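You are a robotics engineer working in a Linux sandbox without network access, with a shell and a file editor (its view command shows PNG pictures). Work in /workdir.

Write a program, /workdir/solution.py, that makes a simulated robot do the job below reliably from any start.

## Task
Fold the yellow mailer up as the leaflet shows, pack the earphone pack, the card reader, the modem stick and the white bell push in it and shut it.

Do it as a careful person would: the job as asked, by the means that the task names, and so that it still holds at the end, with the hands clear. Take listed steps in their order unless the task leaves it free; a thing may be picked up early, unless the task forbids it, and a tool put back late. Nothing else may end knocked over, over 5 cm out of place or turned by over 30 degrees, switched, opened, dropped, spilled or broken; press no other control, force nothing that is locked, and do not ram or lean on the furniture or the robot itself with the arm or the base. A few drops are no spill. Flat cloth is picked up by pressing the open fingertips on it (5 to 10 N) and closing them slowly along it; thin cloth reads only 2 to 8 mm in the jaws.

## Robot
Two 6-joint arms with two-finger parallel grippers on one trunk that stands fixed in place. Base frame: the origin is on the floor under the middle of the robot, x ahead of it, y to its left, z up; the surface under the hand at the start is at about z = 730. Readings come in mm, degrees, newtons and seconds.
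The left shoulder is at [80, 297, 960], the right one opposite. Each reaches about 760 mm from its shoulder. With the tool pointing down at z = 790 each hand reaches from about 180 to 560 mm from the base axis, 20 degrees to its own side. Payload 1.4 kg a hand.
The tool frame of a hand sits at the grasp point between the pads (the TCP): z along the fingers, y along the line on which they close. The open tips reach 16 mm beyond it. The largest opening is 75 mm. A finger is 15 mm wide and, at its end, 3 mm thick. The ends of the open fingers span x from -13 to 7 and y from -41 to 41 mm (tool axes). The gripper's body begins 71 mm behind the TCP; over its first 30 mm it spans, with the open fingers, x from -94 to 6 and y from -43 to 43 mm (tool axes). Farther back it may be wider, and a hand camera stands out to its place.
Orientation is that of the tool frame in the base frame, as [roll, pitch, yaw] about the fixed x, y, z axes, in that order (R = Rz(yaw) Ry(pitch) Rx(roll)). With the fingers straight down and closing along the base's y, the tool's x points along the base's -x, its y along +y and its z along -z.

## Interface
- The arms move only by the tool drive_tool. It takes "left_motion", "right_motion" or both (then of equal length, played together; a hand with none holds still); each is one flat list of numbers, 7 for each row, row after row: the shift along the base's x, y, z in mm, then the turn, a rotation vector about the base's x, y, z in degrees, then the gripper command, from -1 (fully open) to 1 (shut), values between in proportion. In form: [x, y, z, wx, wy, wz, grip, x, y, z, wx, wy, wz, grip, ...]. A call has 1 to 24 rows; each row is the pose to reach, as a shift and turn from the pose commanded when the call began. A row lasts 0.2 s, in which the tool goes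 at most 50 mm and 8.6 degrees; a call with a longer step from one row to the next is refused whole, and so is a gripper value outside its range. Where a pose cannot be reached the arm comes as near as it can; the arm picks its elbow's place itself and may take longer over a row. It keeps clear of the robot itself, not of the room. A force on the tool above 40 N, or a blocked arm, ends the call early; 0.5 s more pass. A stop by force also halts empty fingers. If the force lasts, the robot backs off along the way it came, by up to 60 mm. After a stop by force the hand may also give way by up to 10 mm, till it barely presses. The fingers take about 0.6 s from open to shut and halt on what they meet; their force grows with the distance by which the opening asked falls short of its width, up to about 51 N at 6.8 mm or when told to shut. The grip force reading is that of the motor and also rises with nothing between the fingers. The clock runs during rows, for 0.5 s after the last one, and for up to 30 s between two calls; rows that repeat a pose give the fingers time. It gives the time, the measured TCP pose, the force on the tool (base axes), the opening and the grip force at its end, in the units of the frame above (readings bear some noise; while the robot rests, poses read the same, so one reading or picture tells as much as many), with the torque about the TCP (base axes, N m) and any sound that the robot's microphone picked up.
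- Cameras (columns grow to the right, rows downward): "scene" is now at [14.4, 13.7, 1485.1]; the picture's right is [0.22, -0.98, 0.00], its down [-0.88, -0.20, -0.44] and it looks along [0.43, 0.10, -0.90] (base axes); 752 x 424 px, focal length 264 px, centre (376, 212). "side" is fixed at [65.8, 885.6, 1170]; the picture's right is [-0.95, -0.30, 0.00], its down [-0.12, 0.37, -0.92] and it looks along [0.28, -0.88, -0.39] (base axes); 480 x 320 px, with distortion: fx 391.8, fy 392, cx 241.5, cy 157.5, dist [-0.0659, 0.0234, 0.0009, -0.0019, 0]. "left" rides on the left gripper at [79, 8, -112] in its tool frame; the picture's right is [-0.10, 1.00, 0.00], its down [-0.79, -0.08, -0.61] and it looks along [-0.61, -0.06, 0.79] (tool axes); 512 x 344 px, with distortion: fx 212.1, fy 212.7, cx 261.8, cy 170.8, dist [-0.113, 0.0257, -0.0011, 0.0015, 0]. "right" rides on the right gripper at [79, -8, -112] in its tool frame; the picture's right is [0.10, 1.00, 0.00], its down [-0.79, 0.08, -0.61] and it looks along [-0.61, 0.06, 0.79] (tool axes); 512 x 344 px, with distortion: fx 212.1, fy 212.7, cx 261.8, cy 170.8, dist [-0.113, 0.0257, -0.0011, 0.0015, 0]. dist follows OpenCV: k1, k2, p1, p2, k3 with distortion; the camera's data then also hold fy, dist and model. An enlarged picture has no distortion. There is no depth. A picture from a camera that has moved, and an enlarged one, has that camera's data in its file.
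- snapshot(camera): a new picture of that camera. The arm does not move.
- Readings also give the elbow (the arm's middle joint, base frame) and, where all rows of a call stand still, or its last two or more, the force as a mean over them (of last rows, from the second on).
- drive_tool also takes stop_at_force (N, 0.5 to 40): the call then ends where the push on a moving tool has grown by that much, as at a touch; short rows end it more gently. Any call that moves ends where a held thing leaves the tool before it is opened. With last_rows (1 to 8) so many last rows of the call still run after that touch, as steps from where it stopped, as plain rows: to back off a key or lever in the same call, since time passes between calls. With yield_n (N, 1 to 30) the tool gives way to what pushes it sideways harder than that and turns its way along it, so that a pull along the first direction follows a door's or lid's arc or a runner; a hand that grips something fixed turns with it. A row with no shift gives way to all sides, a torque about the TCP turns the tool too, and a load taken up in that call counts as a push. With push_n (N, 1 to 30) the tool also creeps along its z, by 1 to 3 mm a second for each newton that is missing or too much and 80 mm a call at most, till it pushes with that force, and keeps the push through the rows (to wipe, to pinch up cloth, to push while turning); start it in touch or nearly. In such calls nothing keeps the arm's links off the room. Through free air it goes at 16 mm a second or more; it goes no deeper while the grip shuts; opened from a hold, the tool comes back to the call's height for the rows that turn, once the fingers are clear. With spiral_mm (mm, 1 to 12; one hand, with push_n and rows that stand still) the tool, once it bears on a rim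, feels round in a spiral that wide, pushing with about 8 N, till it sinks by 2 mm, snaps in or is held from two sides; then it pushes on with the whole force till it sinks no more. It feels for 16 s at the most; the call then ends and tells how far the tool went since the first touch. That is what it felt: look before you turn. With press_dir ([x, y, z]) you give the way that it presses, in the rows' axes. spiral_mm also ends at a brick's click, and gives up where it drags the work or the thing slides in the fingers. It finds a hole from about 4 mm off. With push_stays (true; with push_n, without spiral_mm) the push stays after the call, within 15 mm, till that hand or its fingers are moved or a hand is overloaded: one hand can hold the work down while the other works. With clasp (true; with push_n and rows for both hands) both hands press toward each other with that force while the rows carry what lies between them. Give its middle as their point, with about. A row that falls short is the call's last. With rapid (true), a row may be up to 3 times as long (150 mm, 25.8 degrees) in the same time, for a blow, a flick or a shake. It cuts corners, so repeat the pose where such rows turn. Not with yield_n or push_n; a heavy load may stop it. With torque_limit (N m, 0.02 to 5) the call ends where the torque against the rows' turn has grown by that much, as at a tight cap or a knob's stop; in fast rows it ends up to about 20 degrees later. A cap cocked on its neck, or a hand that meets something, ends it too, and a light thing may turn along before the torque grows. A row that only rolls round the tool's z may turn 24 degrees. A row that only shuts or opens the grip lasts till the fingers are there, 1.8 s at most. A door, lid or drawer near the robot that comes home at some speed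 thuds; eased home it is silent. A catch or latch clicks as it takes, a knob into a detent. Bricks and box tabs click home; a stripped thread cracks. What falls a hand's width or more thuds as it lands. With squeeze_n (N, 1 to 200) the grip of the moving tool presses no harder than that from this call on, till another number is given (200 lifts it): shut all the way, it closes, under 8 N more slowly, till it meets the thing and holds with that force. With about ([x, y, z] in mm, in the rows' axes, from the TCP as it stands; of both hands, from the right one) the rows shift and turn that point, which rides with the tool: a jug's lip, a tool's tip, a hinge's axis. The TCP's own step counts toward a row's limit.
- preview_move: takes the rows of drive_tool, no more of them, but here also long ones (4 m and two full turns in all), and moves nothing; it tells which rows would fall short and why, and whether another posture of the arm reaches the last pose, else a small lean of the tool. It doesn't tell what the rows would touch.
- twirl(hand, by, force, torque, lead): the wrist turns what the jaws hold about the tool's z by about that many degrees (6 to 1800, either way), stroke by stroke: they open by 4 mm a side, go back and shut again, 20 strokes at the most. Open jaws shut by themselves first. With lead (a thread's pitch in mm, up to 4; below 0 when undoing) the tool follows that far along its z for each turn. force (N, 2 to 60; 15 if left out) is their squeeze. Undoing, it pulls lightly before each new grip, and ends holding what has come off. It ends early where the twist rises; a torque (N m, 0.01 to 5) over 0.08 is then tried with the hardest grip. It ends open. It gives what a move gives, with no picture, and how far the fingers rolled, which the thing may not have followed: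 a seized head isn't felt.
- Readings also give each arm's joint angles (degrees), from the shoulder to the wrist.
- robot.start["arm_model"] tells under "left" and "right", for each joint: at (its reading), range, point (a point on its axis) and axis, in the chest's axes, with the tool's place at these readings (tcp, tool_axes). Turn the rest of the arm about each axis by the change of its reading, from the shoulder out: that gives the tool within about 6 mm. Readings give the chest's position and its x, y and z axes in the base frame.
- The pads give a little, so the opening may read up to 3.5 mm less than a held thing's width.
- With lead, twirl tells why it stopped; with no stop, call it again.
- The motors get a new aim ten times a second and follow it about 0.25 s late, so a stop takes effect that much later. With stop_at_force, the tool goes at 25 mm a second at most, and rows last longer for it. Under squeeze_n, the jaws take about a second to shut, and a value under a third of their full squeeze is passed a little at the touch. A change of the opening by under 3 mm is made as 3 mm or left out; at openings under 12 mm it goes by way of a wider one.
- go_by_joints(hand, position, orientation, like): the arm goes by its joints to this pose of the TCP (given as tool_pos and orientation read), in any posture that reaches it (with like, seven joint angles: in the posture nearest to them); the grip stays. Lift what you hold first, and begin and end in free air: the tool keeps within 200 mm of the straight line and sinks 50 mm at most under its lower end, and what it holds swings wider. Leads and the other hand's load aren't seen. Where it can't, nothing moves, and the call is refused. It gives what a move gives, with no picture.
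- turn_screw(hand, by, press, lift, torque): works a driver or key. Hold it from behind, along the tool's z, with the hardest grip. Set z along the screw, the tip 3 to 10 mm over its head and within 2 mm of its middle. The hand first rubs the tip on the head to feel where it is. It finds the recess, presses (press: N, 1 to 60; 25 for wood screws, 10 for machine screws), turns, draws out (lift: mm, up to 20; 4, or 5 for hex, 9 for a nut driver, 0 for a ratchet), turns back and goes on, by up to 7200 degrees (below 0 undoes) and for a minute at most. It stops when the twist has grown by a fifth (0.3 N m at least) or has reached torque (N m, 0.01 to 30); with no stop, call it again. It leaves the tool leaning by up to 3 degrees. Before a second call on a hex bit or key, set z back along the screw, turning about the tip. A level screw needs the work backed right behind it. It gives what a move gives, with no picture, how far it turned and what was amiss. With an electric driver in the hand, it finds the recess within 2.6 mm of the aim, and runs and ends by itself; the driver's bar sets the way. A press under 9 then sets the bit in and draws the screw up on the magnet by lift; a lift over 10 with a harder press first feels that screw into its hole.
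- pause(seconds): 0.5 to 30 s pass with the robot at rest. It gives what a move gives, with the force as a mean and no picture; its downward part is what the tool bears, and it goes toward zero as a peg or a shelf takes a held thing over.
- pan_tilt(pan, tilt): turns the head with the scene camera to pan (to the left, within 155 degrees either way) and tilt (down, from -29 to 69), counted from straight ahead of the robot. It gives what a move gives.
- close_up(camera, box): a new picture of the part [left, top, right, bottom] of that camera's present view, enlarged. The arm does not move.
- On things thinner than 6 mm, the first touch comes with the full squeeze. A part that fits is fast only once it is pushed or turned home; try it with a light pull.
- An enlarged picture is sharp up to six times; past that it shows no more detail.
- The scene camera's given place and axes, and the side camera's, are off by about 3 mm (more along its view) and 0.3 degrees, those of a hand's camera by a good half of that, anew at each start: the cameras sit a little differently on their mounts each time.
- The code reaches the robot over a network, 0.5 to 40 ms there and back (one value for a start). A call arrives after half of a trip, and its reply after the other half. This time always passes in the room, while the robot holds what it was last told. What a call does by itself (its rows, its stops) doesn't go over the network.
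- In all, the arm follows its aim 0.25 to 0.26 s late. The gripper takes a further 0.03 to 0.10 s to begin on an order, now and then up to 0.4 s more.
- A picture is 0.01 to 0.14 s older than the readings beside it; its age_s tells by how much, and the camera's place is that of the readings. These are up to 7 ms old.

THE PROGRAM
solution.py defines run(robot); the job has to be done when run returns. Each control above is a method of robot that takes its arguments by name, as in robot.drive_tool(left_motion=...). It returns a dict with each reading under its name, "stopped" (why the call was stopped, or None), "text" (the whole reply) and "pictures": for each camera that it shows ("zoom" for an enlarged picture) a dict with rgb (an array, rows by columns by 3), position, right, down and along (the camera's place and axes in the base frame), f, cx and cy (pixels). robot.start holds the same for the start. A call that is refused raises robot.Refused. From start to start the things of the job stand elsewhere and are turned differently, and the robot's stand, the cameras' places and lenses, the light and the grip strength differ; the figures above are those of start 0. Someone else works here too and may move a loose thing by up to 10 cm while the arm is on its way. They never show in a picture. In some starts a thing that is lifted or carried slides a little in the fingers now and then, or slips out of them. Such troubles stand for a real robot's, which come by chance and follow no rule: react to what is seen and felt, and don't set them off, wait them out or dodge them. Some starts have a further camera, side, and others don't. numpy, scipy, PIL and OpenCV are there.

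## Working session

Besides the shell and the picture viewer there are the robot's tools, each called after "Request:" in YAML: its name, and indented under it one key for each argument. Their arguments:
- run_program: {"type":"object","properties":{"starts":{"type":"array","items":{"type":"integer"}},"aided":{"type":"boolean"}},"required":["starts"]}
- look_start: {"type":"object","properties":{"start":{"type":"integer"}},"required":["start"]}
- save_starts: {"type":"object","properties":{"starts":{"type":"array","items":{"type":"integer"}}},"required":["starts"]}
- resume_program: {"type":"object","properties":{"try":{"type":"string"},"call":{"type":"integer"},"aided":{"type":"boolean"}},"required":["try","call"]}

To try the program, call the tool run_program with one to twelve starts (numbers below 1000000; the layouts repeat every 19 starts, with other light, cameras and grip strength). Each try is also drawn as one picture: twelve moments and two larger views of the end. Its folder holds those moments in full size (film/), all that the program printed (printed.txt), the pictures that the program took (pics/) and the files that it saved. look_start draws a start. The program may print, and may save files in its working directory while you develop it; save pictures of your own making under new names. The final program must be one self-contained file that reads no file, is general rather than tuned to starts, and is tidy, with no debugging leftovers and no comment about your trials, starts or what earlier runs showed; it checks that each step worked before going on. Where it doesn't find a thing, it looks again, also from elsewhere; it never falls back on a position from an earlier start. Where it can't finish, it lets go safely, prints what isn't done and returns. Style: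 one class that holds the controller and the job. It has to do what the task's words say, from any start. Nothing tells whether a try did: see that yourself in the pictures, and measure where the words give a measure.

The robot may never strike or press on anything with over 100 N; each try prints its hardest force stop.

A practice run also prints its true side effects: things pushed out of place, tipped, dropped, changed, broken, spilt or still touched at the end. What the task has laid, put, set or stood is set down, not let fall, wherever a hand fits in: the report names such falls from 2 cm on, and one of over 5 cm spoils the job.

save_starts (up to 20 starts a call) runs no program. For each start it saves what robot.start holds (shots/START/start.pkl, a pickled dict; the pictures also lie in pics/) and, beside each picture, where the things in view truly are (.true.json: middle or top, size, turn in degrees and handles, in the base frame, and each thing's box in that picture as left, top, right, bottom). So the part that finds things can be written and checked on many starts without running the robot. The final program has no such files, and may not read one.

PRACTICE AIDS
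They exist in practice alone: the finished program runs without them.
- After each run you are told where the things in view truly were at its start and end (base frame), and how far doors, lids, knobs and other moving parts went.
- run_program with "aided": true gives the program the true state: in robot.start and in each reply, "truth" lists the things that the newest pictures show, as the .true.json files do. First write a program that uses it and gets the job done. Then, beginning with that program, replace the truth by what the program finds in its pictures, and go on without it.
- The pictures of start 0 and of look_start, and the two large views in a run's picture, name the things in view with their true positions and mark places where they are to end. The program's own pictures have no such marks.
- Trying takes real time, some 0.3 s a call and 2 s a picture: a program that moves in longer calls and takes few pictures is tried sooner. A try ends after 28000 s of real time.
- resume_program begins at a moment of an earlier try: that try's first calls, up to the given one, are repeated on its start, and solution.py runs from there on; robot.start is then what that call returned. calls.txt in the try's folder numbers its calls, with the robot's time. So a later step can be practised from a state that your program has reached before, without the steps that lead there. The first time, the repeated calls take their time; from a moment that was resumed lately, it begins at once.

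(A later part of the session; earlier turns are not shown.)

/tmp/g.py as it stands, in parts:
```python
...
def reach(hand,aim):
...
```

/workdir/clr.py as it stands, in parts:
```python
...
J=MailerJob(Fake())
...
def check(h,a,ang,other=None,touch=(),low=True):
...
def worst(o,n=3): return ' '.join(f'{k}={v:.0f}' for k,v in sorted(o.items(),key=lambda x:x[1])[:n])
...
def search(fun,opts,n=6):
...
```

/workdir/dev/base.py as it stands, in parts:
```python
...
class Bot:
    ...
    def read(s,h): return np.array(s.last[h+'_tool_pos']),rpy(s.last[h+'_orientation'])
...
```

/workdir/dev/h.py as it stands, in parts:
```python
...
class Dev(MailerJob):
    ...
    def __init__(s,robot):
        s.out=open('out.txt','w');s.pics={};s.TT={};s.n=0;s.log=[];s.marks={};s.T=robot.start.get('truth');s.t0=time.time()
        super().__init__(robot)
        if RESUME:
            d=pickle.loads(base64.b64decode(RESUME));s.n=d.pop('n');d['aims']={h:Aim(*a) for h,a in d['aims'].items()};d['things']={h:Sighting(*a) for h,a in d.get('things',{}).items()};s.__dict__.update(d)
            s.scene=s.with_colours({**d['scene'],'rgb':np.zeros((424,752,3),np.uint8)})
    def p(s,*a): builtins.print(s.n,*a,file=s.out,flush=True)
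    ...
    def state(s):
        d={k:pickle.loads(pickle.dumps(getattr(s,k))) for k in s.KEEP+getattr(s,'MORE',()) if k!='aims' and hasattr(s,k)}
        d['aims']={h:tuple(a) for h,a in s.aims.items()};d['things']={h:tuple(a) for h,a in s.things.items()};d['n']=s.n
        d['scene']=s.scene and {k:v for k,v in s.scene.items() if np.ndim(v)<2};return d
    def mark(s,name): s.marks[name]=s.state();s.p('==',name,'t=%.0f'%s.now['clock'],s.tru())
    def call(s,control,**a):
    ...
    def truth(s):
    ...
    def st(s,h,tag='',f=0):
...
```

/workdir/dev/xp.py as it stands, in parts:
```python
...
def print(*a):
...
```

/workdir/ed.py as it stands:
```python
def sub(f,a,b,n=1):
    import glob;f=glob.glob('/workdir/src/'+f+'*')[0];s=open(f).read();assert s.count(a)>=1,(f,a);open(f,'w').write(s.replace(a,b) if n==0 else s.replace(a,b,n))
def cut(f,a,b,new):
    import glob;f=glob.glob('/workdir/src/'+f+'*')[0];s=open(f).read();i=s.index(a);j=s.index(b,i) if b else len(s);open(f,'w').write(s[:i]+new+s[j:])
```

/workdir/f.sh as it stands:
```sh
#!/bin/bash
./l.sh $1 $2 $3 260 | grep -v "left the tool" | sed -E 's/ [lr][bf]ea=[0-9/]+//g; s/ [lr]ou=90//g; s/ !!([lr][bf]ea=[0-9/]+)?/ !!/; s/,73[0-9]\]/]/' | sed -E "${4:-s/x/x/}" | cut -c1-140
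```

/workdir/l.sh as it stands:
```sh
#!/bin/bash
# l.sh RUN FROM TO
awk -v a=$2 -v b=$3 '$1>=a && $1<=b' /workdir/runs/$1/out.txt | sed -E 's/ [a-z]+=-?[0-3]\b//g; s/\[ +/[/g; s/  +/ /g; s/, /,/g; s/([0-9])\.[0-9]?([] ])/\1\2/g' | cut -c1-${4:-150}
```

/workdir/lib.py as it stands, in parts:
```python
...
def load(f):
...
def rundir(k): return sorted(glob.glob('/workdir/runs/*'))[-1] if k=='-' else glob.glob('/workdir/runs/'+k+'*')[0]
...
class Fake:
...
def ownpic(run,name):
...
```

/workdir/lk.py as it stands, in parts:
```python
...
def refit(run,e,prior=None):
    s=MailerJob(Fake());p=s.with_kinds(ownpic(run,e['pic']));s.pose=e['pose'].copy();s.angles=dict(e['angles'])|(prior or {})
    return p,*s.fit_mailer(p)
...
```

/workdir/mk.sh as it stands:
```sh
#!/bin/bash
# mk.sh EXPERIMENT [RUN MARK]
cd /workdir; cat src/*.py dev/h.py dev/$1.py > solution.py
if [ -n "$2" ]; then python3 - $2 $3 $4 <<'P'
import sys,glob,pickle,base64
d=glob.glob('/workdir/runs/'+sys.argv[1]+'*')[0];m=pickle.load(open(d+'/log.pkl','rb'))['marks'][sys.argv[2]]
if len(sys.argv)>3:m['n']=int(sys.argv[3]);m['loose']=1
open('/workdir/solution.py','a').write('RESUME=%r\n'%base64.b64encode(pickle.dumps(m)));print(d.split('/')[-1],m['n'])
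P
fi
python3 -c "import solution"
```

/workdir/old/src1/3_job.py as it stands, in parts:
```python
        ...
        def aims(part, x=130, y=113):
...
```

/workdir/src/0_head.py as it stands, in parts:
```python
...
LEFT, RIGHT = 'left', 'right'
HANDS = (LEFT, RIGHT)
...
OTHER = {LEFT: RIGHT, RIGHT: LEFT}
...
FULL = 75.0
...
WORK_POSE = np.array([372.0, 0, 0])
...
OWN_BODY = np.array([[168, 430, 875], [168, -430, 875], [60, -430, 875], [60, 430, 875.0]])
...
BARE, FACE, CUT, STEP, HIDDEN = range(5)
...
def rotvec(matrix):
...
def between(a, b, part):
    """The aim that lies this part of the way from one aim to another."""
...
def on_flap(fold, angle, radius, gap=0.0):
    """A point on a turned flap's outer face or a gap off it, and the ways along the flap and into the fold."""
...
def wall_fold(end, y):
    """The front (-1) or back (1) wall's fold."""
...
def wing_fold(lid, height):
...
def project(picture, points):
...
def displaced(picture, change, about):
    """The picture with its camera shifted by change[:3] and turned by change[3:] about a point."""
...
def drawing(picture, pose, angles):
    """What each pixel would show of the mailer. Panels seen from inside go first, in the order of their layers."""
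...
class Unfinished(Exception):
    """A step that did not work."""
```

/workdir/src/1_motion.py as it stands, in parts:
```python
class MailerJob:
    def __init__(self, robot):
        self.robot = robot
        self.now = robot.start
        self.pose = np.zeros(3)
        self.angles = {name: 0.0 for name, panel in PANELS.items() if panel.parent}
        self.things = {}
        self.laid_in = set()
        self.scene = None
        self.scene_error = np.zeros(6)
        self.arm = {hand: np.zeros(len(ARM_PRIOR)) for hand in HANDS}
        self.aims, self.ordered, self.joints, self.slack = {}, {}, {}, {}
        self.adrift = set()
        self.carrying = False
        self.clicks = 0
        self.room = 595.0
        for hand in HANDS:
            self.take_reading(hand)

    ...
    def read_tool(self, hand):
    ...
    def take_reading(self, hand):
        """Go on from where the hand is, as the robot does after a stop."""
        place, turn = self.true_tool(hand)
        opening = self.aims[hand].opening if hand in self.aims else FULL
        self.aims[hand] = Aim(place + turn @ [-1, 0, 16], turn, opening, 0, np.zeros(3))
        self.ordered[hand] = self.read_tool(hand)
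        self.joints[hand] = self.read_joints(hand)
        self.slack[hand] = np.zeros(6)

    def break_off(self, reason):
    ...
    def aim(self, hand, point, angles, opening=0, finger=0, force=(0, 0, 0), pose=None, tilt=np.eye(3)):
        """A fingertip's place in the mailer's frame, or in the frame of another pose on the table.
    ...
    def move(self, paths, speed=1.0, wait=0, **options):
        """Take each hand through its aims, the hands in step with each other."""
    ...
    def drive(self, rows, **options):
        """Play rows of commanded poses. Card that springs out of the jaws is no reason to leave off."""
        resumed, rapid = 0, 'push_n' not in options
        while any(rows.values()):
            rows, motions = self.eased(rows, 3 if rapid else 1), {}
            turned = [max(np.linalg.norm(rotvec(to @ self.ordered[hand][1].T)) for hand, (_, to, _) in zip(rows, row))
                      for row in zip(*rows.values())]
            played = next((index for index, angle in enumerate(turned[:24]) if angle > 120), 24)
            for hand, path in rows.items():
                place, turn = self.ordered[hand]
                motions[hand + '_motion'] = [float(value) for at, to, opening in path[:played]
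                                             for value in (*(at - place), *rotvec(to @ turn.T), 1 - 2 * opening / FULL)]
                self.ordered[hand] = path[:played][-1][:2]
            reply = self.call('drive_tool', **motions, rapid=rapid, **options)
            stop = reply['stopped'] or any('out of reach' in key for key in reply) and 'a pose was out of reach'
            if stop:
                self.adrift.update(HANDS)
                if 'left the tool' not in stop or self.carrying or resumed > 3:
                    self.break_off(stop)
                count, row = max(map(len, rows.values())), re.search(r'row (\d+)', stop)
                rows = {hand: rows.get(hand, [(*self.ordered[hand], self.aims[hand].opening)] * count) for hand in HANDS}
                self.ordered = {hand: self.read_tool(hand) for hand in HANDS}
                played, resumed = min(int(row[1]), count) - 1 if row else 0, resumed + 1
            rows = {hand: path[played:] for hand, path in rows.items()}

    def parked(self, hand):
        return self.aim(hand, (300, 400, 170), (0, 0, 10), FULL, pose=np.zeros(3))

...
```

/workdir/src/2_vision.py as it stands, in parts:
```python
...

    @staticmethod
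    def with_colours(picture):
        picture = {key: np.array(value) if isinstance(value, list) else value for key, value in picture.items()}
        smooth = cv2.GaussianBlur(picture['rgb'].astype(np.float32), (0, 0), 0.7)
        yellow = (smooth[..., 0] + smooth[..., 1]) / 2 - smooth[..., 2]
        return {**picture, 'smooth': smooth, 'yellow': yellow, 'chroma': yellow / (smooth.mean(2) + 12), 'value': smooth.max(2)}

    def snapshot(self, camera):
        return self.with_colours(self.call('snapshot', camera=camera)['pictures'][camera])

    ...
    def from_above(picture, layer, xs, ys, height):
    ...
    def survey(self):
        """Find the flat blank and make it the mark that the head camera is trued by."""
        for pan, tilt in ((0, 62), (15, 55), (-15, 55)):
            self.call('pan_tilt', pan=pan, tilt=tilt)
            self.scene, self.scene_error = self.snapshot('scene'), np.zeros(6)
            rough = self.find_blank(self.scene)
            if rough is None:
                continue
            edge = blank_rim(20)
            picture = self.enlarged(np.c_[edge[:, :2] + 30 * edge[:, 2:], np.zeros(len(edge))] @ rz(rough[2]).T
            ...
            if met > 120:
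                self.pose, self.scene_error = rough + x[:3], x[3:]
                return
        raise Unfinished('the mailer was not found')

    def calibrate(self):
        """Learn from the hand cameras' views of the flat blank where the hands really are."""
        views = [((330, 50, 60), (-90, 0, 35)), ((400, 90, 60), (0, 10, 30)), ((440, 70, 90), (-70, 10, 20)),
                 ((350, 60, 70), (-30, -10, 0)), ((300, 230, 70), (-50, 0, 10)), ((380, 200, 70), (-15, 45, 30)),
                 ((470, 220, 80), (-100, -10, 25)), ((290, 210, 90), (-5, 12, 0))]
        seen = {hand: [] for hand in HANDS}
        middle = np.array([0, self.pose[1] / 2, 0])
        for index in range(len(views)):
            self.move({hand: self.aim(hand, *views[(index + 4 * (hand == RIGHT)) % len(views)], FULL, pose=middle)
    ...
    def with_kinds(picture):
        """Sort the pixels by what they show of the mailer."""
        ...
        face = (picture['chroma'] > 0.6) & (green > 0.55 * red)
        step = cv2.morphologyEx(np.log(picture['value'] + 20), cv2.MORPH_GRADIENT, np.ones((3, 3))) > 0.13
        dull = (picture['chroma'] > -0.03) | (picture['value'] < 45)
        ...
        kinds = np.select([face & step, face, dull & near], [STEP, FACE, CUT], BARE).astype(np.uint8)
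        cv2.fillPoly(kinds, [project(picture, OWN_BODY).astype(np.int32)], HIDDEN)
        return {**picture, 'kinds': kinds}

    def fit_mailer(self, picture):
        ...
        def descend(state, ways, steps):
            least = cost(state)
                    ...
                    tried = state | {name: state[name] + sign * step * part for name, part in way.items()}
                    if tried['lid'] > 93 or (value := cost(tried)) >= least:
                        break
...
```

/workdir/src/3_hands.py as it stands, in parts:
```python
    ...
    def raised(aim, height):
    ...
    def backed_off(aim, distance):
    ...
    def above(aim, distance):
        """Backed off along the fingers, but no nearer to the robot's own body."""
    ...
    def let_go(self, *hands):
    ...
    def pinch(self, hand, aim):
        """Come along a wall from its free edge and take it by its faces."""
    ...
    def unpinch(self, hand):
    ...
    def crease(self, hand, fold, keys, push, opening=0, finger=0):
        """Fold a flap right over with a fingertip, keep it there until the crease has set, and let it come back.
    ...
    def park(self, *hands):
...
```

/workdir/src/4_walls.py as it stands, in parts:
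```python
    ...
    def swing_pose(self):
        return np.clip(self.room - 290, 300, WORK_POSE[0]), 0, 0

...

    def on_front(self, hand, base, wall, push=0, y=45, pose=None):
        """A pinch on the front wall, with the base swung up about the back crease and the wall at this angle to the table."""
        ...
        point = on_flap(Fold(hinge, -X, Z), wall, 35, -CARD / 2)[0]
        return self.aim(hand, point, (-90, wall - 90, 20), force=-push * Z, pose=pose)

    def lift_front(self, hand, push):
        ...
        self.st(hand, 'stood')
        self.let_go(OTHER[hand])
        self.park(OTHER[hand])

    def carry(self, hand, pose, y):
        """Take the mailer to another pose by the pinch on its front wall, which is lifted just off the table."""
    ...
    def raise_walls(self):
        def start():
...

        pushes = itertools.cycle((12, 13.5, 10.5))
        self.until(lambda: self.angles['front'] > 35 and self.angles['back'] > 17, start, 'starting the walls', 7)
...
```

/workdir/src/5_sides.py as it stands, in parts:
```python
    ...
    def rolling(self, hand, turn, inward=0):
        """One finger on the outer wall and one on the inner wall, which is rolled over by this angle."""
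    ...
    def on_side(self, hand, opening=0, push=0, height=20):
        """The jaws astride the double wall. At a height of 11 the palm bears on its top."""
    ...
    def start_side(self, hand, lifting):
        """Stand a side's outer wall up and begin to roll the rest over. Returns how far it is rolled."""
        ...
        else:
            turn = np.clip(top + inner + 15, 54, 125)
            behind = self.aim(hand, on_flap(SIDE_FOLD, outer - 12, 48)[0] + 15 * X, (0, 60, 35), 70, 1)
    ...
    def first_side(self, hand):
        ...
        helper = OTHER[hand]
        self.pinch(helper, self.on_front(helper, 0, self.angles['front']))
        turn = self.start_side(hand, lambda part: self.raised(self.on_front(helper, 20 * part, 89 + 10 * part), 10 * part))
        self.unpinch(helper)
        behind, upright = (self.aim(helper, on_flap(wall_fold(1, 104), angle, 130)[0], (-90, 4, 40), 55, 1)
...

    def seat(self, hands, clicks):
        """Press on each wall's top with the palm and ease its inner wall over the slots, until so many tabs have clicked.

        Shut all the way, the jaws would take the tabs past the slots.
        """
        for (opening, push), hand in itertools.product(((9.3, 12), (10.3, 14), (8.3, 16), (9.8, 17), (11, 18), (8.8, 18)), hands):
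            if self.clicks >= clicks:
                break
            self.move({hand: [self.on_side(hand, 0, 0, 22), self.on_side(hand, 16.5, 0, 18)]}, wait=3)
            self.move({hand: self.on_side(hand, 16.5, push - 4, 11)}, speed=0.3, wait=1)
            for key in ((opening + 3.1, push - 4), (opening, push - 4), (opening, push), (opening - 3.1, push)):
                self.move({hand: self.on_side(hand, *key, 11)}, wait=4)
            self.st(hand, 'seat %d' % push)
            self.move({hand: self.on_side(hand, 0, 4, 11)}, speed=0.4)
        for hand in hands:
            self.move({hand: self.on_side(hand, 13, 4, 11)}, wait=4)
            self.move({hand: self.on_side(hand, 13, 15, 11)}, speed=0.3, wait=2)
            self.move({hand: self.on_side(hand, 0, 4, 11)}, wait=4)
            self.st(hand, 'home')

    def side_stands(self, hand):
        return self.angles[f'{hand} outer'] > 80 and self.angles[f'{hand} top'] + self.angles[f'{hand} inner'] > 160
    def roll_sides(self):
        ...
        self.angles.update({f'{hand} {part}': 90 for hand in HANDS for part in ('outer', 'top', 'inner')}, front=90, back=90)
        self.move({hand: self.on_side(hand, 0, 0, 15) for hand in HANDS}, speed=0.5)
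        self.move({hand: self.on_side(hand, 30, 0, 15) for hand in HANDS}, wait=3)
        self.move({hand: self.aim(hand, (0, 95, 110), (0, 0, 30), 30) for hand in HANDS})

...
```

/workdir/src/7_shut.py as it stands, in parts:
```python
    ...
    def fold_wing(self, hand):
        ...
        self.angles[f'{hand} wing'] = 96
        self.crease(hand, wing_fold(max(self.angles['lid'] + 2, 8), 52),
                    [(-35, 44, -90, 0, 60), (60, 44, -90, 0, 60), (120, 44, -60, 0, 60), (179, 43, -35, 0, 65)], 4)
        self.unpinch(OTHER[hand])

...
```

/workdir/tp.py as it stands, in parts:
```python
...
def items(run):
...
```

```bash
cd /workdir && cat > /tmp/e2.py <<'E'
import sys;sys.path.insert(0,'/workdir')
from ed import *
# commanded pose after stops and short rows
sub('0',"        self.aims, self.ordered, self.joints, self.slack = {}, {}, {}, {}\n","        self.ordered = {hand: self.read_tool(hand) for hand in HANDS}\n        self.aims, self.joints, self.slack = {}, {}, {}\n")
sub('1',"""        self.ordered[hand] = self.read_tool(hand)
        self.joints[hand] = self.read_joints""","""        self.joints[hand] = self.read_joints""")
sub('1','"""Go on from where the hand is, as the robot does after a stop."""','"""Plan on from where the hand is."""')
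cut('1',"            played = next((index for index, angle","    def parked",'''            played = next((index for index, angle in enumerate(turned[:24]) if angle > 120), len(turned[:24]))
            for hand, path in rows.items():
                place, turn = self.ordered[hand]
                motions[hand + '_motion'] = [float(value) for at, to, opening in path[:played]
                                             for value in (*(at - place), *rotvec(to @ turn.T), 1 - 2 * opening / FULL)]
            reply = self.call('drive_tool', **motions, rapid=rapid, **options)
            stop = reply['stopped'] or '; '.join(f'{key} in {value}' for key, value in reply.items() if 'out of reach' in key)
            if row := re.search(r'row (\\d+)', stop):
                played = int(np.clip(int(row[1]), 1, played))
            self.ordered.update({hand: path[played - 1][:2] for hand, path in rows.items()})
            for hand in HANDS:
                if reply['stopped'] or re.search(hand + r' hand out of reach.*short by \\d\\d', stop):
                    self.ordered[hand] = self.read_tool(hand)
            if stop:
                self.adrift.update(HANDS)
                if 'left the tool' not in stop or self.carrying or resumed > 3:
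                    self.break_off(stop)
                rows = {hand: rows.get(hand, [(*held[hand], self.aims[hand].opening)] * len(turned)) for hand in HANDS}
                played, resumed = played - 1, resumed + 1
            rows = {hand: path[played:] for hand, path in rows.items()}

''')
sub('1',"resumed, rapid = 0, 'push_n' not in options","resumed, rapid, held = 0, 'push_n' not in options, dict(self.ordered)")
sub('1','''"""Play rows of commanded poses. Card that springs out of the jaws is no reason to leave off."""''','''"""Play rows of commanded poses. Card that springs out of the jaws is no reason to leave off.

        After a stop the robot counts on from the measured poses; after a row that fell short, from that row.
        """''')
# leaflet mask
sub('0',"        self.scene = None\n","        self.scene = self.ignored = None\n")
sub('2',"""                self.pose, self.scene_error = rough + x[:3], x[3:]
                return
        raise Unfinished('the mailer was not found')
""",'''                self.pose, self.scene_error = rough + x[:3], x[3:]
                self.ignore_decoys()
                return
        raise Unfinished('the mailer was not found')

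    def ignore_decoys(self):
        """Blank out the robot's own body and whatever else is yellow, such as the drawings on the leaflet."""
        picture = displaced(self.scene, self.scene_error, self.scene['position'])
        apart = cv2.dilate(drawing(picture, self.pose, self.angles), np.ones((11, 11))) == BARE
        self.ignored = cv2.dilate(np.uint8(apart & picture['face']), np.ones((5, 5)))
        cv2.fillPoly(self.ignored, [project(picture, OWN_BODY).astype(np.int32)], 1)
''')
cut('2',"        return {**picture, 'smooth': smooth","    def snapshot",'''        chroma = yellow / (smooth.mean(2) + 12)
        face = (chroma > 0.6) & (smooth[..., 1] > 0.55 * smooth[..., 0])
        return {**picture, 'smooth': smooth, 'yellow': yellow, 'chroma': chroma, 'value': smooth.max(2), 'face': face}

''')
cut('2',"    @staticmethod\n    def with_kinds","        step = cv2.morph",'''    def with_kinds(self, picture):
        """Sort the pixels by what they show of the mailer."""
        face = picture['face']
''')
sub('2',"        cv2.fillPoly(kinds, [project(picture, OWN_BODY).astype(np.int32)], HIDDEN)\n","""        views = displaced(self.scene, self.scene_error, self.scene['position']), picture
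        warp = cv2.getPerspectiveTransform(*(np.float32(project(view, OWN_BODY)) for view in views))
        kinds[cv2.warpPerspective(self.ignored, warp, kinds.shape[::-1]) > 0] = HIDDEN
""")
sub('2',"if tried['lid'] > 93 or (value","if not -9 < tried['lid'] < 93 or (value")
# seat
cut('5',"    def seat(self","    def side_stands",'''    def seat(self, hands, clicks):
        """Press on each wall's top with the palm while the jaws bring its tabs over the slots, until so many have clicked.

        The tabs go down only once the jaws no longer clamp the wall.
        """
        for (opening, push), hand in itertools.product(((0, 12), (0, 14), (9.3, 14), (0, 16), (8.3, 16), (7.3, 16)), hands):
            if self.clicks >= clicks:
                break
            self.move({hand: [self.on_side(hand, 0, 0, 22), self.on_side(hand, 16.5, 0, 18)]}, wait=3, squeeze_n=24)
            for keys, speed, wait in ((((16.5, 6),), 0.3, 1), (((opening, 6),), 1, 7), (((opening, push),), 0.4, 1),
                                      (((16.5, push),), 1, 5), (((16.5, 3), (0, 3)), 0.4, 6)):
                self.move({hand: [self.on_side(hand, *key, 11) for key in keys]}, speed=speed, wait=wait)
            self.st(hand, 'seat %d' % push)
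        self.move({hand: self.on_side(hand, 16.5, 3, 11) for hand in HANDS}, speed=0.4, wait=4, squeeze_n=200)
        for hand in hands:
            self.move({hand: self.on_side(hand, 16.5, 14, 11)}, speed=0.3, wait=2)
            self.move({hand: self.on_side(hand, 16.5, 3, 11)}, speed=0.5)
            self.st(hand, 'home')

''')
sub('5',"""        self.move({hand: self.on_side(hand, 0, 0, 15) for hand in HANDS}, speed=0.5)
        self.move({hand: self.on_side(hand, 30, 0, 15) for hand in HANDS}, wait=3)
""","""        self.move({hand: self.on_side(hand, 30, 0, 15) for hand in HANDS}, speed=0.5, wait=3)
""")
sub('5',"np.clip(top + inner + 15, 54, 125)","np.clip(top + inner + 8, 54, 115)")
# wing
cut('7',"        self.crease(hand, wing_fold","        self.unpinch(OTHER[hand])",'''        self.crease(hand, wing_fold(max(self.angles['lid'] + 2, 8), 54),
                    [(-35, 44, -90, 0, 60), (45, 44, -90, 0, 60), (90, 37, -75, 0, 60), (125, 36, -58, 0, 60), (179, 40, -35, 0, 65)], 4)
''')
sub('4',"cycle((12, 13.5, 10.5))","cycle((13.2, 14.7, 12))")
E
python3 /tmp/e2.py; python3 - <<'E'
s=open('/workdir/dev/h.py').read()
s=s.replace("d['n']=s.n\n","d['n']=s.n;d['ign']=s.ignored is not None and cv2.imencode('.png',s.ignored)[1].tobytes()\n")
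s=s.replace("            s.scene=s.with_colours(","            s.ignored=cv2.imdecode(np.frombuffer(d['ign'],np.uint8),0) if d.get('ign') else np.zeros((424,752),np.uint8)\n            s.scene=s.with_colours(")
open('/workdir/dev/h.py','w').write(s)
E
grep -h "left the tool" runs/069*/out.txt | sed -E 's/^[0-9]+ //; s/[0-9]+/N/g' | sort | uniq -c
cat > /tmp/c11.py <<'E'
exec(open('/tmp/c1.py').read().split("if __name__")[0])
J.pose=WORK_POSE.copy()
for turn in(54,115,125):
    w=J.rolling(LEFT,turn,1);w=w._replace(point=w.point+w.force*3)
    A=dict(front=88,back=73)|{'left outer':90,'left top':30,'left inner':turn-30}|{f'{h} {e} ear':90 for h in HANDS for e in('front','back')}|{'right outer':51,'right top':45,'right inner':65}
    p=J.on_front(RIGHT,0,89)._replace(opening=30)
    behind=J.aim(RIGHT,on_flap(wall_fold(1,104),58,130)[0],(-90,4,40),55,1)
    top=J.above(p,100);over=behind._replace(point=top.point+[0,-110,90])
    print(turn,'old',[round(check(RIGHT,a,A,w)['hands']) for a in(p,J.backed_off(p,25),J.backed_off(p,50),top,between(top,over,.5),over,J.backed_off(behind,110),behind)])
    for y,lean in((66,20),(60,32),(55,40)):
        p=J.aim(RIGHT,(-61.5,y,38),(-90,0,lean),30);top=J.above(p,100);over=behind._replace(point=top.point+[0,-110,90])
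        P=(p,J.backed_off(p,25),J.backed_off(p,50),top,between(top,over,.5))
        print('  ',y,lean,[round(check(RIGHT,a,A,w)['hands']) for a in P],worst(path(RIGHT,[(a,A) for a in P]),3))
E
python3 /tmp/c11.py
```

```text
      7 STOP stopped in row N (left hand): the held thing left the tool; the commanded pose is now []
      1 STOP stopped in row N (right hand): the held thing left the tool; the commanded pose is n []
      6 STOP stopped in row N (right hand): the held thing left the tool; the commanded pose is no []
54 old [27, 43, 61, 102, 182, 249, 234, 141]
   66 20 [46, 63, 80, 118, 202] tip/right inner=-1 root/right inner=5 tip/front=11
   60 32 [64, 84, 105, 147, 211] root/right inner=0 tip/right inner=1 tip/right front ear=10
   55 40 [75, 97, 118, 152, 215] tip/right inner=-1 root/right inner=-1 tip/right front ear=8
115 old [-7, 1, -1, 11, 87, 174, 175, 95]
   66 20 [9, 17, 16, 30, 107] tip/right inner=-1 root/right inner=5 tip/front=11
   60 32 [26, 36, 41, 63, 129] root/right inner=0 tip/right inner=1 tip/right front ear=10
   55 40 [36, 49, 55, 84, 141] tip/right inner=-1 root/right inner=-1 tip/right front ear=8
125 old [-5, 0, -3, 10, 91, 177, 179, 96]
   66 20 [15, 15, 16, 30, 111] tip/right inner=-1 root/right inner=5 tip/front=11
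   60 32 [32, 35, 40, 64, 132] root/right inner=0 tip/right inner=1 tip/right front ear=10
   55 40 [42, 48, 55, 85, 144] tip/right inner=-1 root/right inner=-1 tip/right front ear=8Traceback (most recent call last):
  File "/tmp/e2.py", line 4, in <module>
    sub('0',"        self.aims, self.ordered, self.joints, self.slack = {}, {}, {}, {}\n","        self.ordered = {hand: self.read_tool(hand) for hand in HANDS}\n        self.aims, self.joints, self.slack = {}, {}, {}\n")
    ~~~^^^^^^^^^^^^^^^^^^^^^^^^^^^^^^^^^^^^^^^^^^^^^^^^^^^^^^^^^^^^^^^^^^^^^^^^^^^^^^^^^^^^^^^^^^^^^^^^^^^^^^^^^^^^^^^^^^^^^^^^^^^^^^^^^^^^^^^^^^^^^^^^^^^^^^^^^^^^^^^^^^^^^^^^^^^^^^^^^^^^^^^^^^^^^^^^^^^^^^^^^^^^^^^^^^^^^^
  File "/workdir/ed.py", line 2, in sub
    import glob;f=glob.glob('/workdir/src/'+f+'*')[0];s=open(f).read();assert s.count(a)>=1,(f,a);open(f,'w').write(s.replace(a,b) if n==0 else s.replace(a,b,n))
                                                                              ^^^^^^^^^^^^^
AssertionError: ('/workdir/src/0_head.py', '        self.aims, self.ordered, self.joints, self.slack = {}, {}, {}, {}\n')
```

```bash
cd /workdir && sed -i "s/^sub('0',/sub('1',/" /tmp/e2.py && python3 /tmp/e2.py 2>&1 | tail -1 | cut -c1-200; python3 - <<'E'
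from ed import *
sub('4',"def on_front(self, hand, base, wall, push=0, y=45, pose=None):","def on_front(self, hand, base, wall, push=0, y=45, pose=None, lean=20):")
sub('4',"(-90, wall - 90, 20), force","(-90, wall - 90, lean), force")
sub('5',"""        self.pinch(helper, self.on_front(helper, 0, self.angles['front']))
        turn = self.start_side(hand, lambda part: self.raised(self.on_front(helper, 20 * part, 89 + 10 * part), 10 * part))
""","""        self.pinch(helper, self.on_front(helper, 0, self.angles['front'], lean=36))
        turn = self.start_side(hand, lambda part: self.raised(self.on_front(helper, 20 * part, 89 + 10 * part, lean=36), 10 * part))
""")
E
sed -i 's/((66,20),(60,32),(55,40))/((45,36),(48,36))/; s/for turn in(54,115,125)/for turn in(54,115)/' /tmp/c11.py; cat >> /tmp/c11.py <<'E'
for part in(0,1):print(worst(check(RIGHT,J.raised(J.on_front(RIGHT,20*part,89+10*part,lean=36),10*part),{}),3))
print(worst(check(RIGHT,J.above(J.on_front(RIGHT,0,70,lean=36),130),{}),3),worst(check(RIGHT,J.on_front(RIGHT,0,70,lean=36)._replace(opening=36),{'front':70,'right front ear':90,'left front ear':90}),4))
E
python3 /tmp/c11.py; ./mk.sh s1; cat > /tmp/t5.py <<'E'
import sys;sys.path.insert(0,'/workdir')
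from lk import *
print(sorted(os.listdir('runs/069_start28/pics'))[:14])
E
python3 /tmp/t5.py
```

```text
54 old [27, 43, 61, 102, 182, 249, 234, 141]
   45 36 [58, 79, 101, 138, 202] root/right inner=-0 tip/right inner=1 tip/front=11
   48 36 [60, 82, 103, 140, 205] tip/right inner=-0 root/right inner=1 tip/front=11
115 old [-7, 1, -1, 11, 87, 174, 175, 95]
   45 36 [21, 31, 36, 61, 123] root/right inner=-0 tip/right inner=1 tip/front=11
   48 36 [23, 34, 39, 64, 126] tip/right inner=-0 root/right inner=1 tip/front=11
jl=40 root/front=68 root/base=69
jl=52 body/slab=112 root/slab=113
jl=23 body/slab=64 root/slab=66 tip/front=16 root/front=18 root/right front ear=19 tip/right front ear=20
['000_left.json', '000_left.png', '000_right.json', '000_right.png', '000_scene.json', '000_scene.png', '000_side.json', '000_side.png', '005_scene.json', '005_scene.png', '006_zoom.json', '006_zoom.png', '008_left.json', '008_left.png']
```

```bash
cd /workdir && python3 - <<'E'
s=open('/workdir/lk.py').read()
s=s.replace("s=MailerJob(Fake());p=","""s=MailerJob(Fake());m=pickle.load(open(rundir(run)+'/log.pkl','rb'))['marks']['s0'];s.pose=m['pose'];s.scene_error=m['scene_error']
    s.scene=load([f for f in sorted(glob.glob(rundir(run)+'/pics/00*_scene.png'))][1]);s.ignore_decoys();p=""")
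open('/workdir/lk.py','w').write(s)
E
python3 lk.py 069_start28:531:lid=0,flap=0 069_start28:180
```

```text
069_start28:531:lid=0,flap=0 [413.   -5.5   0.5] 0.12 li=-3 fl=2 lwi=96 rwi=98
069_start28:180 [380.    1.5   0.8] 0.00 fr=55 ba=76 li=2 lfea=0 lbea=-1 rbea=-0
```

View /workdir/v/a.png

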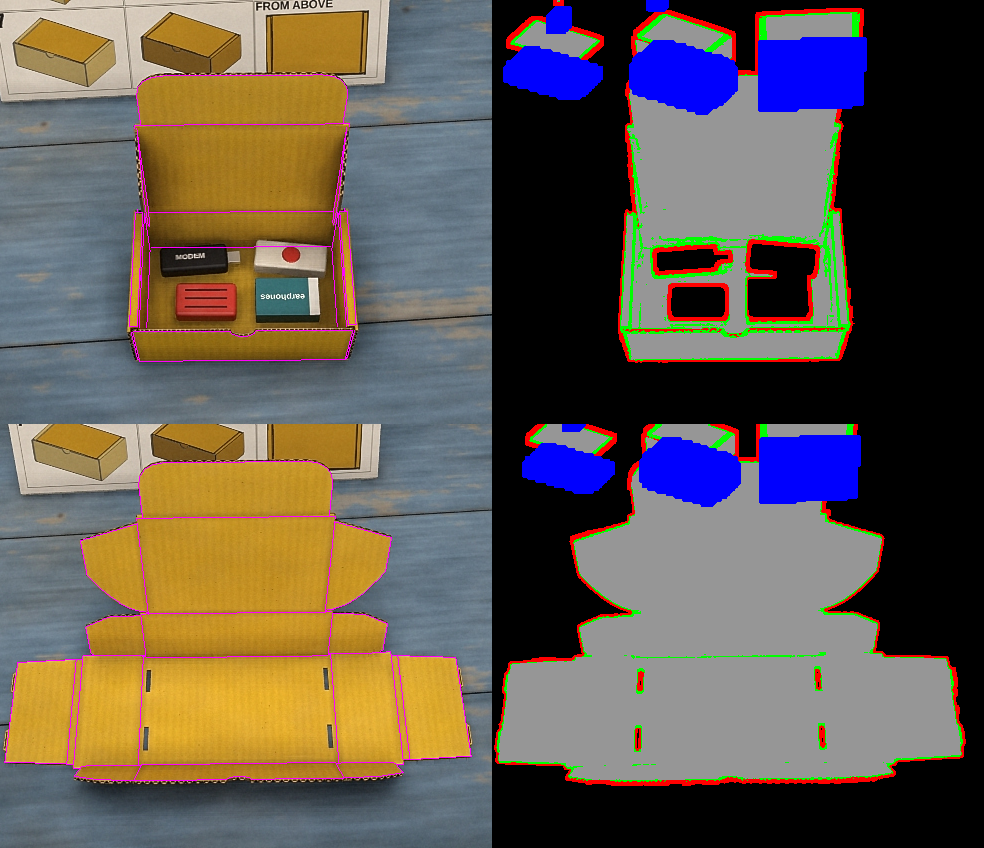

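```bash
cd /workdir && cat > leaf.py <<'E'
from lib import *
rows=[]
for d in sorted(glob.glob('runs/'+sys.argv[1]+'*')):
    run=os.path.basename(d);D=pickle.load(open(d+'/log.pkl','rb'));ks=[k for k in D['pics'] if 'scene' in k]
    P=[load(sorted(glob.glob(d+'/pics/00*_scene.png'))[1])]+[ownpic(run,k) for k in ks]
    s=MailerJob(Fake());m=D['marks']['s0'];s.pose=m['pose'];s.scene_error=m['scene_error'];s.scene=P[0];s.ignore_decoys()
    o=''
    for k in [k for k in D['pics'] if 'look' in k]:
        p=ownpic(run,k);H=s.with_kinds(p)['kinds']==HIDDEN;H[200:]=0;H=cv2.erode(np.uint8(H),np.ones((15,15)))>0
        if H.sum()>1500:o+=' %s:%d'%(k[1:4],100*p['face'][H].mean())
    print(run,' '.join(o.split()[:6]+o.split()[-1:]),'room %.0f'%D['marks']['s1']['room'])
E
python3 leaf.py 069; python3 - <<'E'
from lib import *
r='069_start28';a=load(rundir(r)+'/pics/005_scene.png')
D=pickle.load(open(rundir(r)+'/log.pkl','rb'));ks=[k for k in D['pics'] if 'look' in k];print(ks[:12],[k for k in D['pics'] if 'scene' in k])
xs,ys=np.arange(900,450,-1.5),np.arange(280,-280,-1.5)
ims=[np.nan_to_num(MailerJob.from_above(p,'smooth',xs,ys,0)) for p in(a,ownpic(r,'p126look'),ownpic(r,'p163look'))]
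cv2.imwrite('v/a.png',np.hstack(ims)[:,:,::-1])
E
```

```text
069_start21 075:99 092:99 111:99 145:99 179:98 265:95 406:96 room 695
069_start22 137:98 154:95 173:95 207:96 241:98 306:91 495:99 room 643
069_start27 180:98 197:94 216:94 250:97 284:99 373:97 505:94 room 595
069_start28 163:71 180:74 199:73 233:72 267:73 375:0 558:37 room 624
069_start29 056:94 079:94 100:93 121:94 157:85 174:59 472:55 room 688
069_start35 100:97 204:97 256:97 257:99 312:98 312:98 room 669
069_start36 130:92 147:84 167:83 201:93 235:93 300:47 479:23 room 602
069_start37 161:91 178:89 196:88 230:89 265:90 330:65 531:61 room 595
069_start39 120:98 137:97 155:98 189:98 223:98 301:98 441:97 room 668
069_start49 133:98 150:98 169:98 203:98 238:97 318:97 465:97 room 619
['p057look', 'p081look', 'p101look', 'p116look', 'p126look', 'p163look', 'p180look', 'p199look', 'p233look', 'p267look', 'p375look', 'p390look'] ['p032scene', 'p038scene', 'p060scene', 'p084scene', 'p412scene'][ WARN:0@0.366] global loadsave.cpp:1063 imwrite_ Unsupported depth image for selected encoder is fallbacked to CV_8U.
```

View /workdir/v/a.png

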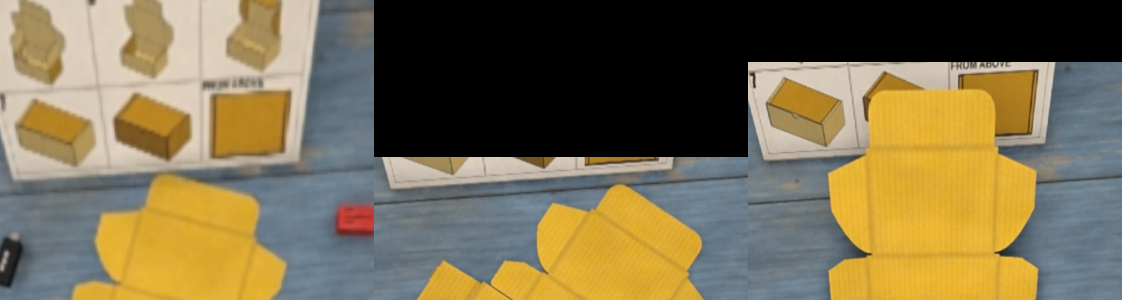

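```bash
cd /workdir && cat > leaf.py <<'E'
from lib import *
xs,ys=np.arange(560,900,1.),np.arange(-420,420,2.)
def edge(p):
    """bottom edge of the white sheet per column"""
    im=MailerJob.from_above(p,'smooth',xs,ys,0);r,g,b=np.moveaxis(np.nan_to_num(im),2,0)
    tab=(b>1.06*r)&(g>45);m=np.median(im[tab],0) if tab.sum()>50 else np.ones(3);r,g,b=r/m[0],g/m[1],b/m[2]
    w=np.uint8((r>1.45)&(b>.95)&(g>1.2));w=cv2.morphologyEx(w,cv2.MORPH_OPEN,np.ones((3,9)))
    out=np.full(len(ys),np.nan)
    for j in range(len(ys)):
        i=np.flatnonzero(w[:,j])
        if len(i)>6 and i[0]>8 and tab[i[0]-8:i[0]-3,j].any():out[j]=xs[i[0]]
    return out
for pre in sys.argv[1:]:
  for d in sorted(glob.glob('runs/'+pre+'*')):
    run=os.path.basename(d);D=pickle.load(open(d+'/log.pkl','rb'))
    if 'started' not in D['marks']:continue
    e0=edge(ownpic(run,[k for k in D['pics'] if 'scene' in k][0]));o='';last=0
    for k in [k for k in D['pics'] if 'look' in k]:
        dd=edge(ownpic(run,k))-e0
        if np.isfinite(dd).sum()>25 and abs(np.nanmedian(dd)-last)>3:last=np.nanmedian(dd);o+=' %s:%d'%(k[1:4],last)
    ok=np.isfinite(e0)&(np.abs(e0-np.nanmedian(e0))<45);c=np.polyfit(ys[ok],e0[ok],1)
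    print(run[:3],run[9:],'room %.0f leaflet x0=%.0f slope %.2f y %d..%d'%(D['marks']['started']['room'],c[1],c[0],ys[ok].min(),ys[ok].max()),'started@',D['marks']['started']['n'],o)
E
python3 -W ignore leaf.py 067 068 069; ./f.sh 069_start28 126 163 | cut -c1-100
```

```text
067 0 room 653 leaflet x0=692 slope 0.17 y -234..202 started@ 108  108:20 146:27 180:18 306:28
067 15 room 686 leaflet x0=737 slope 0.08 y -420..26 started@ 111 
067 5 room 603 leaflet x0=662 slope 0.16 y -396..18 started@ 186 
067 6 room 690 leaflet x0=739 slope -0.47 y -196..-8 started@ 113  133:4
068 19 room 660 leaflet x0=693 slope 0.16 y -226..210 started@ 109  109:24 127:29 181:22 215:26 226:22 311:35 335:31
068 26 room 602 leaflet x0=607 slope -0.01 y -300..258 started@ 317  317:46
068 31 room 718 leaflet x0=799 slope 0.07 y -176..-10 started@ 105 
068 32 room 747 leaflet x0=808 slope 0.34 y -214..-16 started@ 77 
068 33 room 669 leaflet x0=694 slope 0.15 y -156..274 started@ 213  213:14 250:27 284:14 444:28
069 21 room 695 leaflet x0=728 slope 0.21 y -196..214 started@ 75 
069 22 room 647 leaflet x0=688 slope -0.05 y -66..304 started@ 137 
069 27 room 597 leaflet x0=703 slope 0.18 y -186..248 started@ 180 
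069 28 room 624 leaflet x0=634 slope -0.06 y -154..272 started@ 163  163:44
069 29 room 693 leaflet x0=693 slope -0.17 y -78..338 started@ 157  157:17
069 35 room 669 leaflet x0=755 slope -0.11 y -304..130 started@ 100 
069 36 room 619 leaflet x0=648 slope -0.06 y -260..68 started@ 130  130:16 300:23 312:16 479:23
069 37 room 597 leaflet x0=622 slope 0.00 y -334..72 started@ 161  161:11 381:15 531:19
069 39 room 668 leaflet x0=723 slope 0.15 y -276..164 started@ 120 
069 49 room 630 leaflet x0=716 slope -0.06 y -64..376 started@ 133 
126 look [-3 0 0] M[337,16],-34,t0 !!fr=7/-0
126 == slid t=138 M[337,16],-34,t0 
129 hold r [105 27 3 ] F [1 2 22] o0 M[337,16],-34,t0 
132 table l [-136 79 -0] F [-2 1 6] o65 M[337,16],-34,t0 
134 down 8 l [-122 79 -0] F [-5 0 6] o65 M[337,16],-34,t0 
135 pushed 13 l [-119 80 0] F [-11 0 -2] o66 M[337,17],-34,t0 
136 lift l [-111 82 47 ] F [0 1 -2] o66 M[341,17,745],-35,t13 ba=12 fr=5
137 lift l [-58 74 123] F [3 1 0] o65 M[339,18],-35,t3
138 off l [-137 80 38] F [5 -1 -2] o65 M[339,18],-35,t3
139 hook l [-117 71 7 ] F [-3 1 -5] o45 M[340,18],-35,t4 ba=4
140 shelf l [-89 69 63] F [-1 0 -3] o20 M[344,15,755],-36,t23 ba=22
141 pinched l [-80 70 74] F [-1 -2 4] o3 M[345,15,755],-36,t22 ba=22 fr=17
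142 stood l [-57 68 41] F [-7 0 9] o3 M[341,18],-36,t0 fr=90
147 carried l [-61 67 42 ] F [0 1 6] o3 M[337,4],-1,t0 ba=7 fr=89
150 hold r [106 26 2] F [4 0 20] o0 M[337,4],-1,t0 fr=89 li=4
151 swung l [23 67 154] F [-8 2 0] o3 M[374,4,788],-1,t67 ba=66 fr=30 li=4
157 carried l [-61 66 42] F [-2 0 5] o3 M[374,3],0,t0 ba=28 fr=89
163 look [-2 0 0] M[383,1],0,t0 !!lbea=-4/1
163 == started t=209 M[383,1],0,t0
```

```bash
cd /workdir && python3 - <<'E'
from lib import *
ims=[]
for k,(x,y) in((0,(693,0)),(7,(607,0)),(9,(634,60)),(10,(693,130)),(18,(622,-130)),(17,(648,-100))):
    P=Fake(k).start['pictures']
    if 'side' not in P:continue
    p=MailerJob.with_colours(P['side']);c=project(p,np.array([x,y,830.]));im=cv2.copyMakeBorder(p['rgb'],100,100,100,100,0)
    ims.append(cv2.resize(im[int(c[1]):int(c[1])+200,int(c[0]):int(c[0])+200],None,fx=2,fy=2,interpolation=cv2.INTER_CUBIC));print(k,p['position'])
cv2.imwrite('v/a.png',np.hstack(ims[:3])[:,:,::-1])
for f in glob.glob('shots/7/pics/*.true.json'):
    d=json.load(open(f));print([t['name'] for t in (d if isinstance(d,list) else d['things']) if 'yellow' not in t['name']])
E
```

```text
0 [  65.8  885.6 1170. ]
7 [ 909.4  652.9 1246.8]
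9 [  56.2 -915.6 1118.6]
10 [   3.6 -713.1 1100.9]
18 [ 702.9  836.  1066.7]
17 [  72.  -811.3 1128.9]
['earphone pack', 'card reader', 'modem stick', 'white bell push']
['earphone pack', 'card reader', 'modem stick', 'white bell push']
['earphone pack', 'card reader', 'modem stick', 'white bell push']
['earphone pack', 'card reader', 'modem stick', 'white bell push']
```

View /workdir/v/a.png

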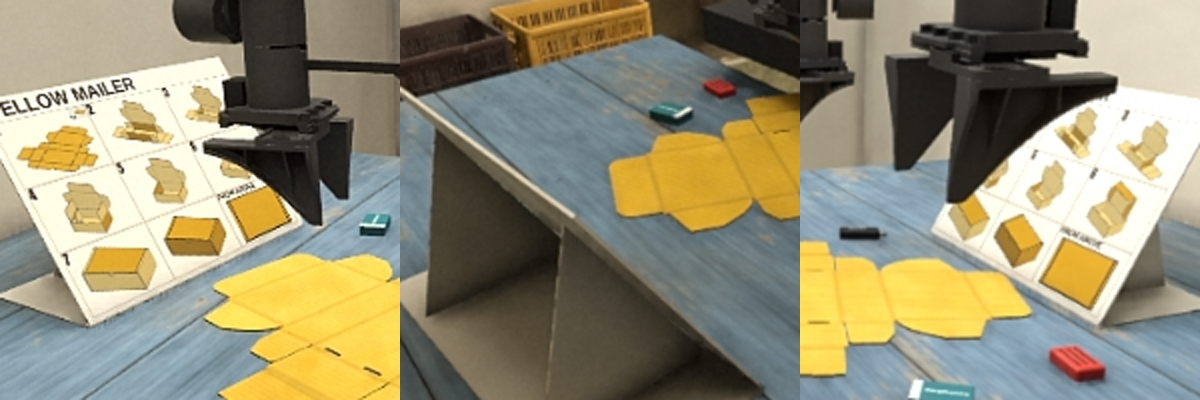

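```bash
cd /workdir && python3 - <<'E'
from ed import *
sub('4',"""        self.let_go(OTHER[hand])
        self.park(OTHER[hand])
        self.move({hand: [self.on_front(hand, base, 90, 0, 66) for base in (70, 55, 40, 25, 12)]})
""","""        self.move({hand: [self.on_front(hand, base, 90, 0, 66) for base in (70, 55, 40, 28)]})
        self.st(hand, 'eased')
        self.let_go(OTHER[hand])
        self.park(OTHER[hand])
        self.move({hand: self.on_front(hand, 12, 90, 0, 66)}, speed=0.7)
""")
sub('4',"np.clip(self.room - 290, 300, WORK_POSE[0])","np.clip(self.room - 300, 302, WORK_POSE[0])")
E
./mk.sh s1
```

```text
(no output)
```

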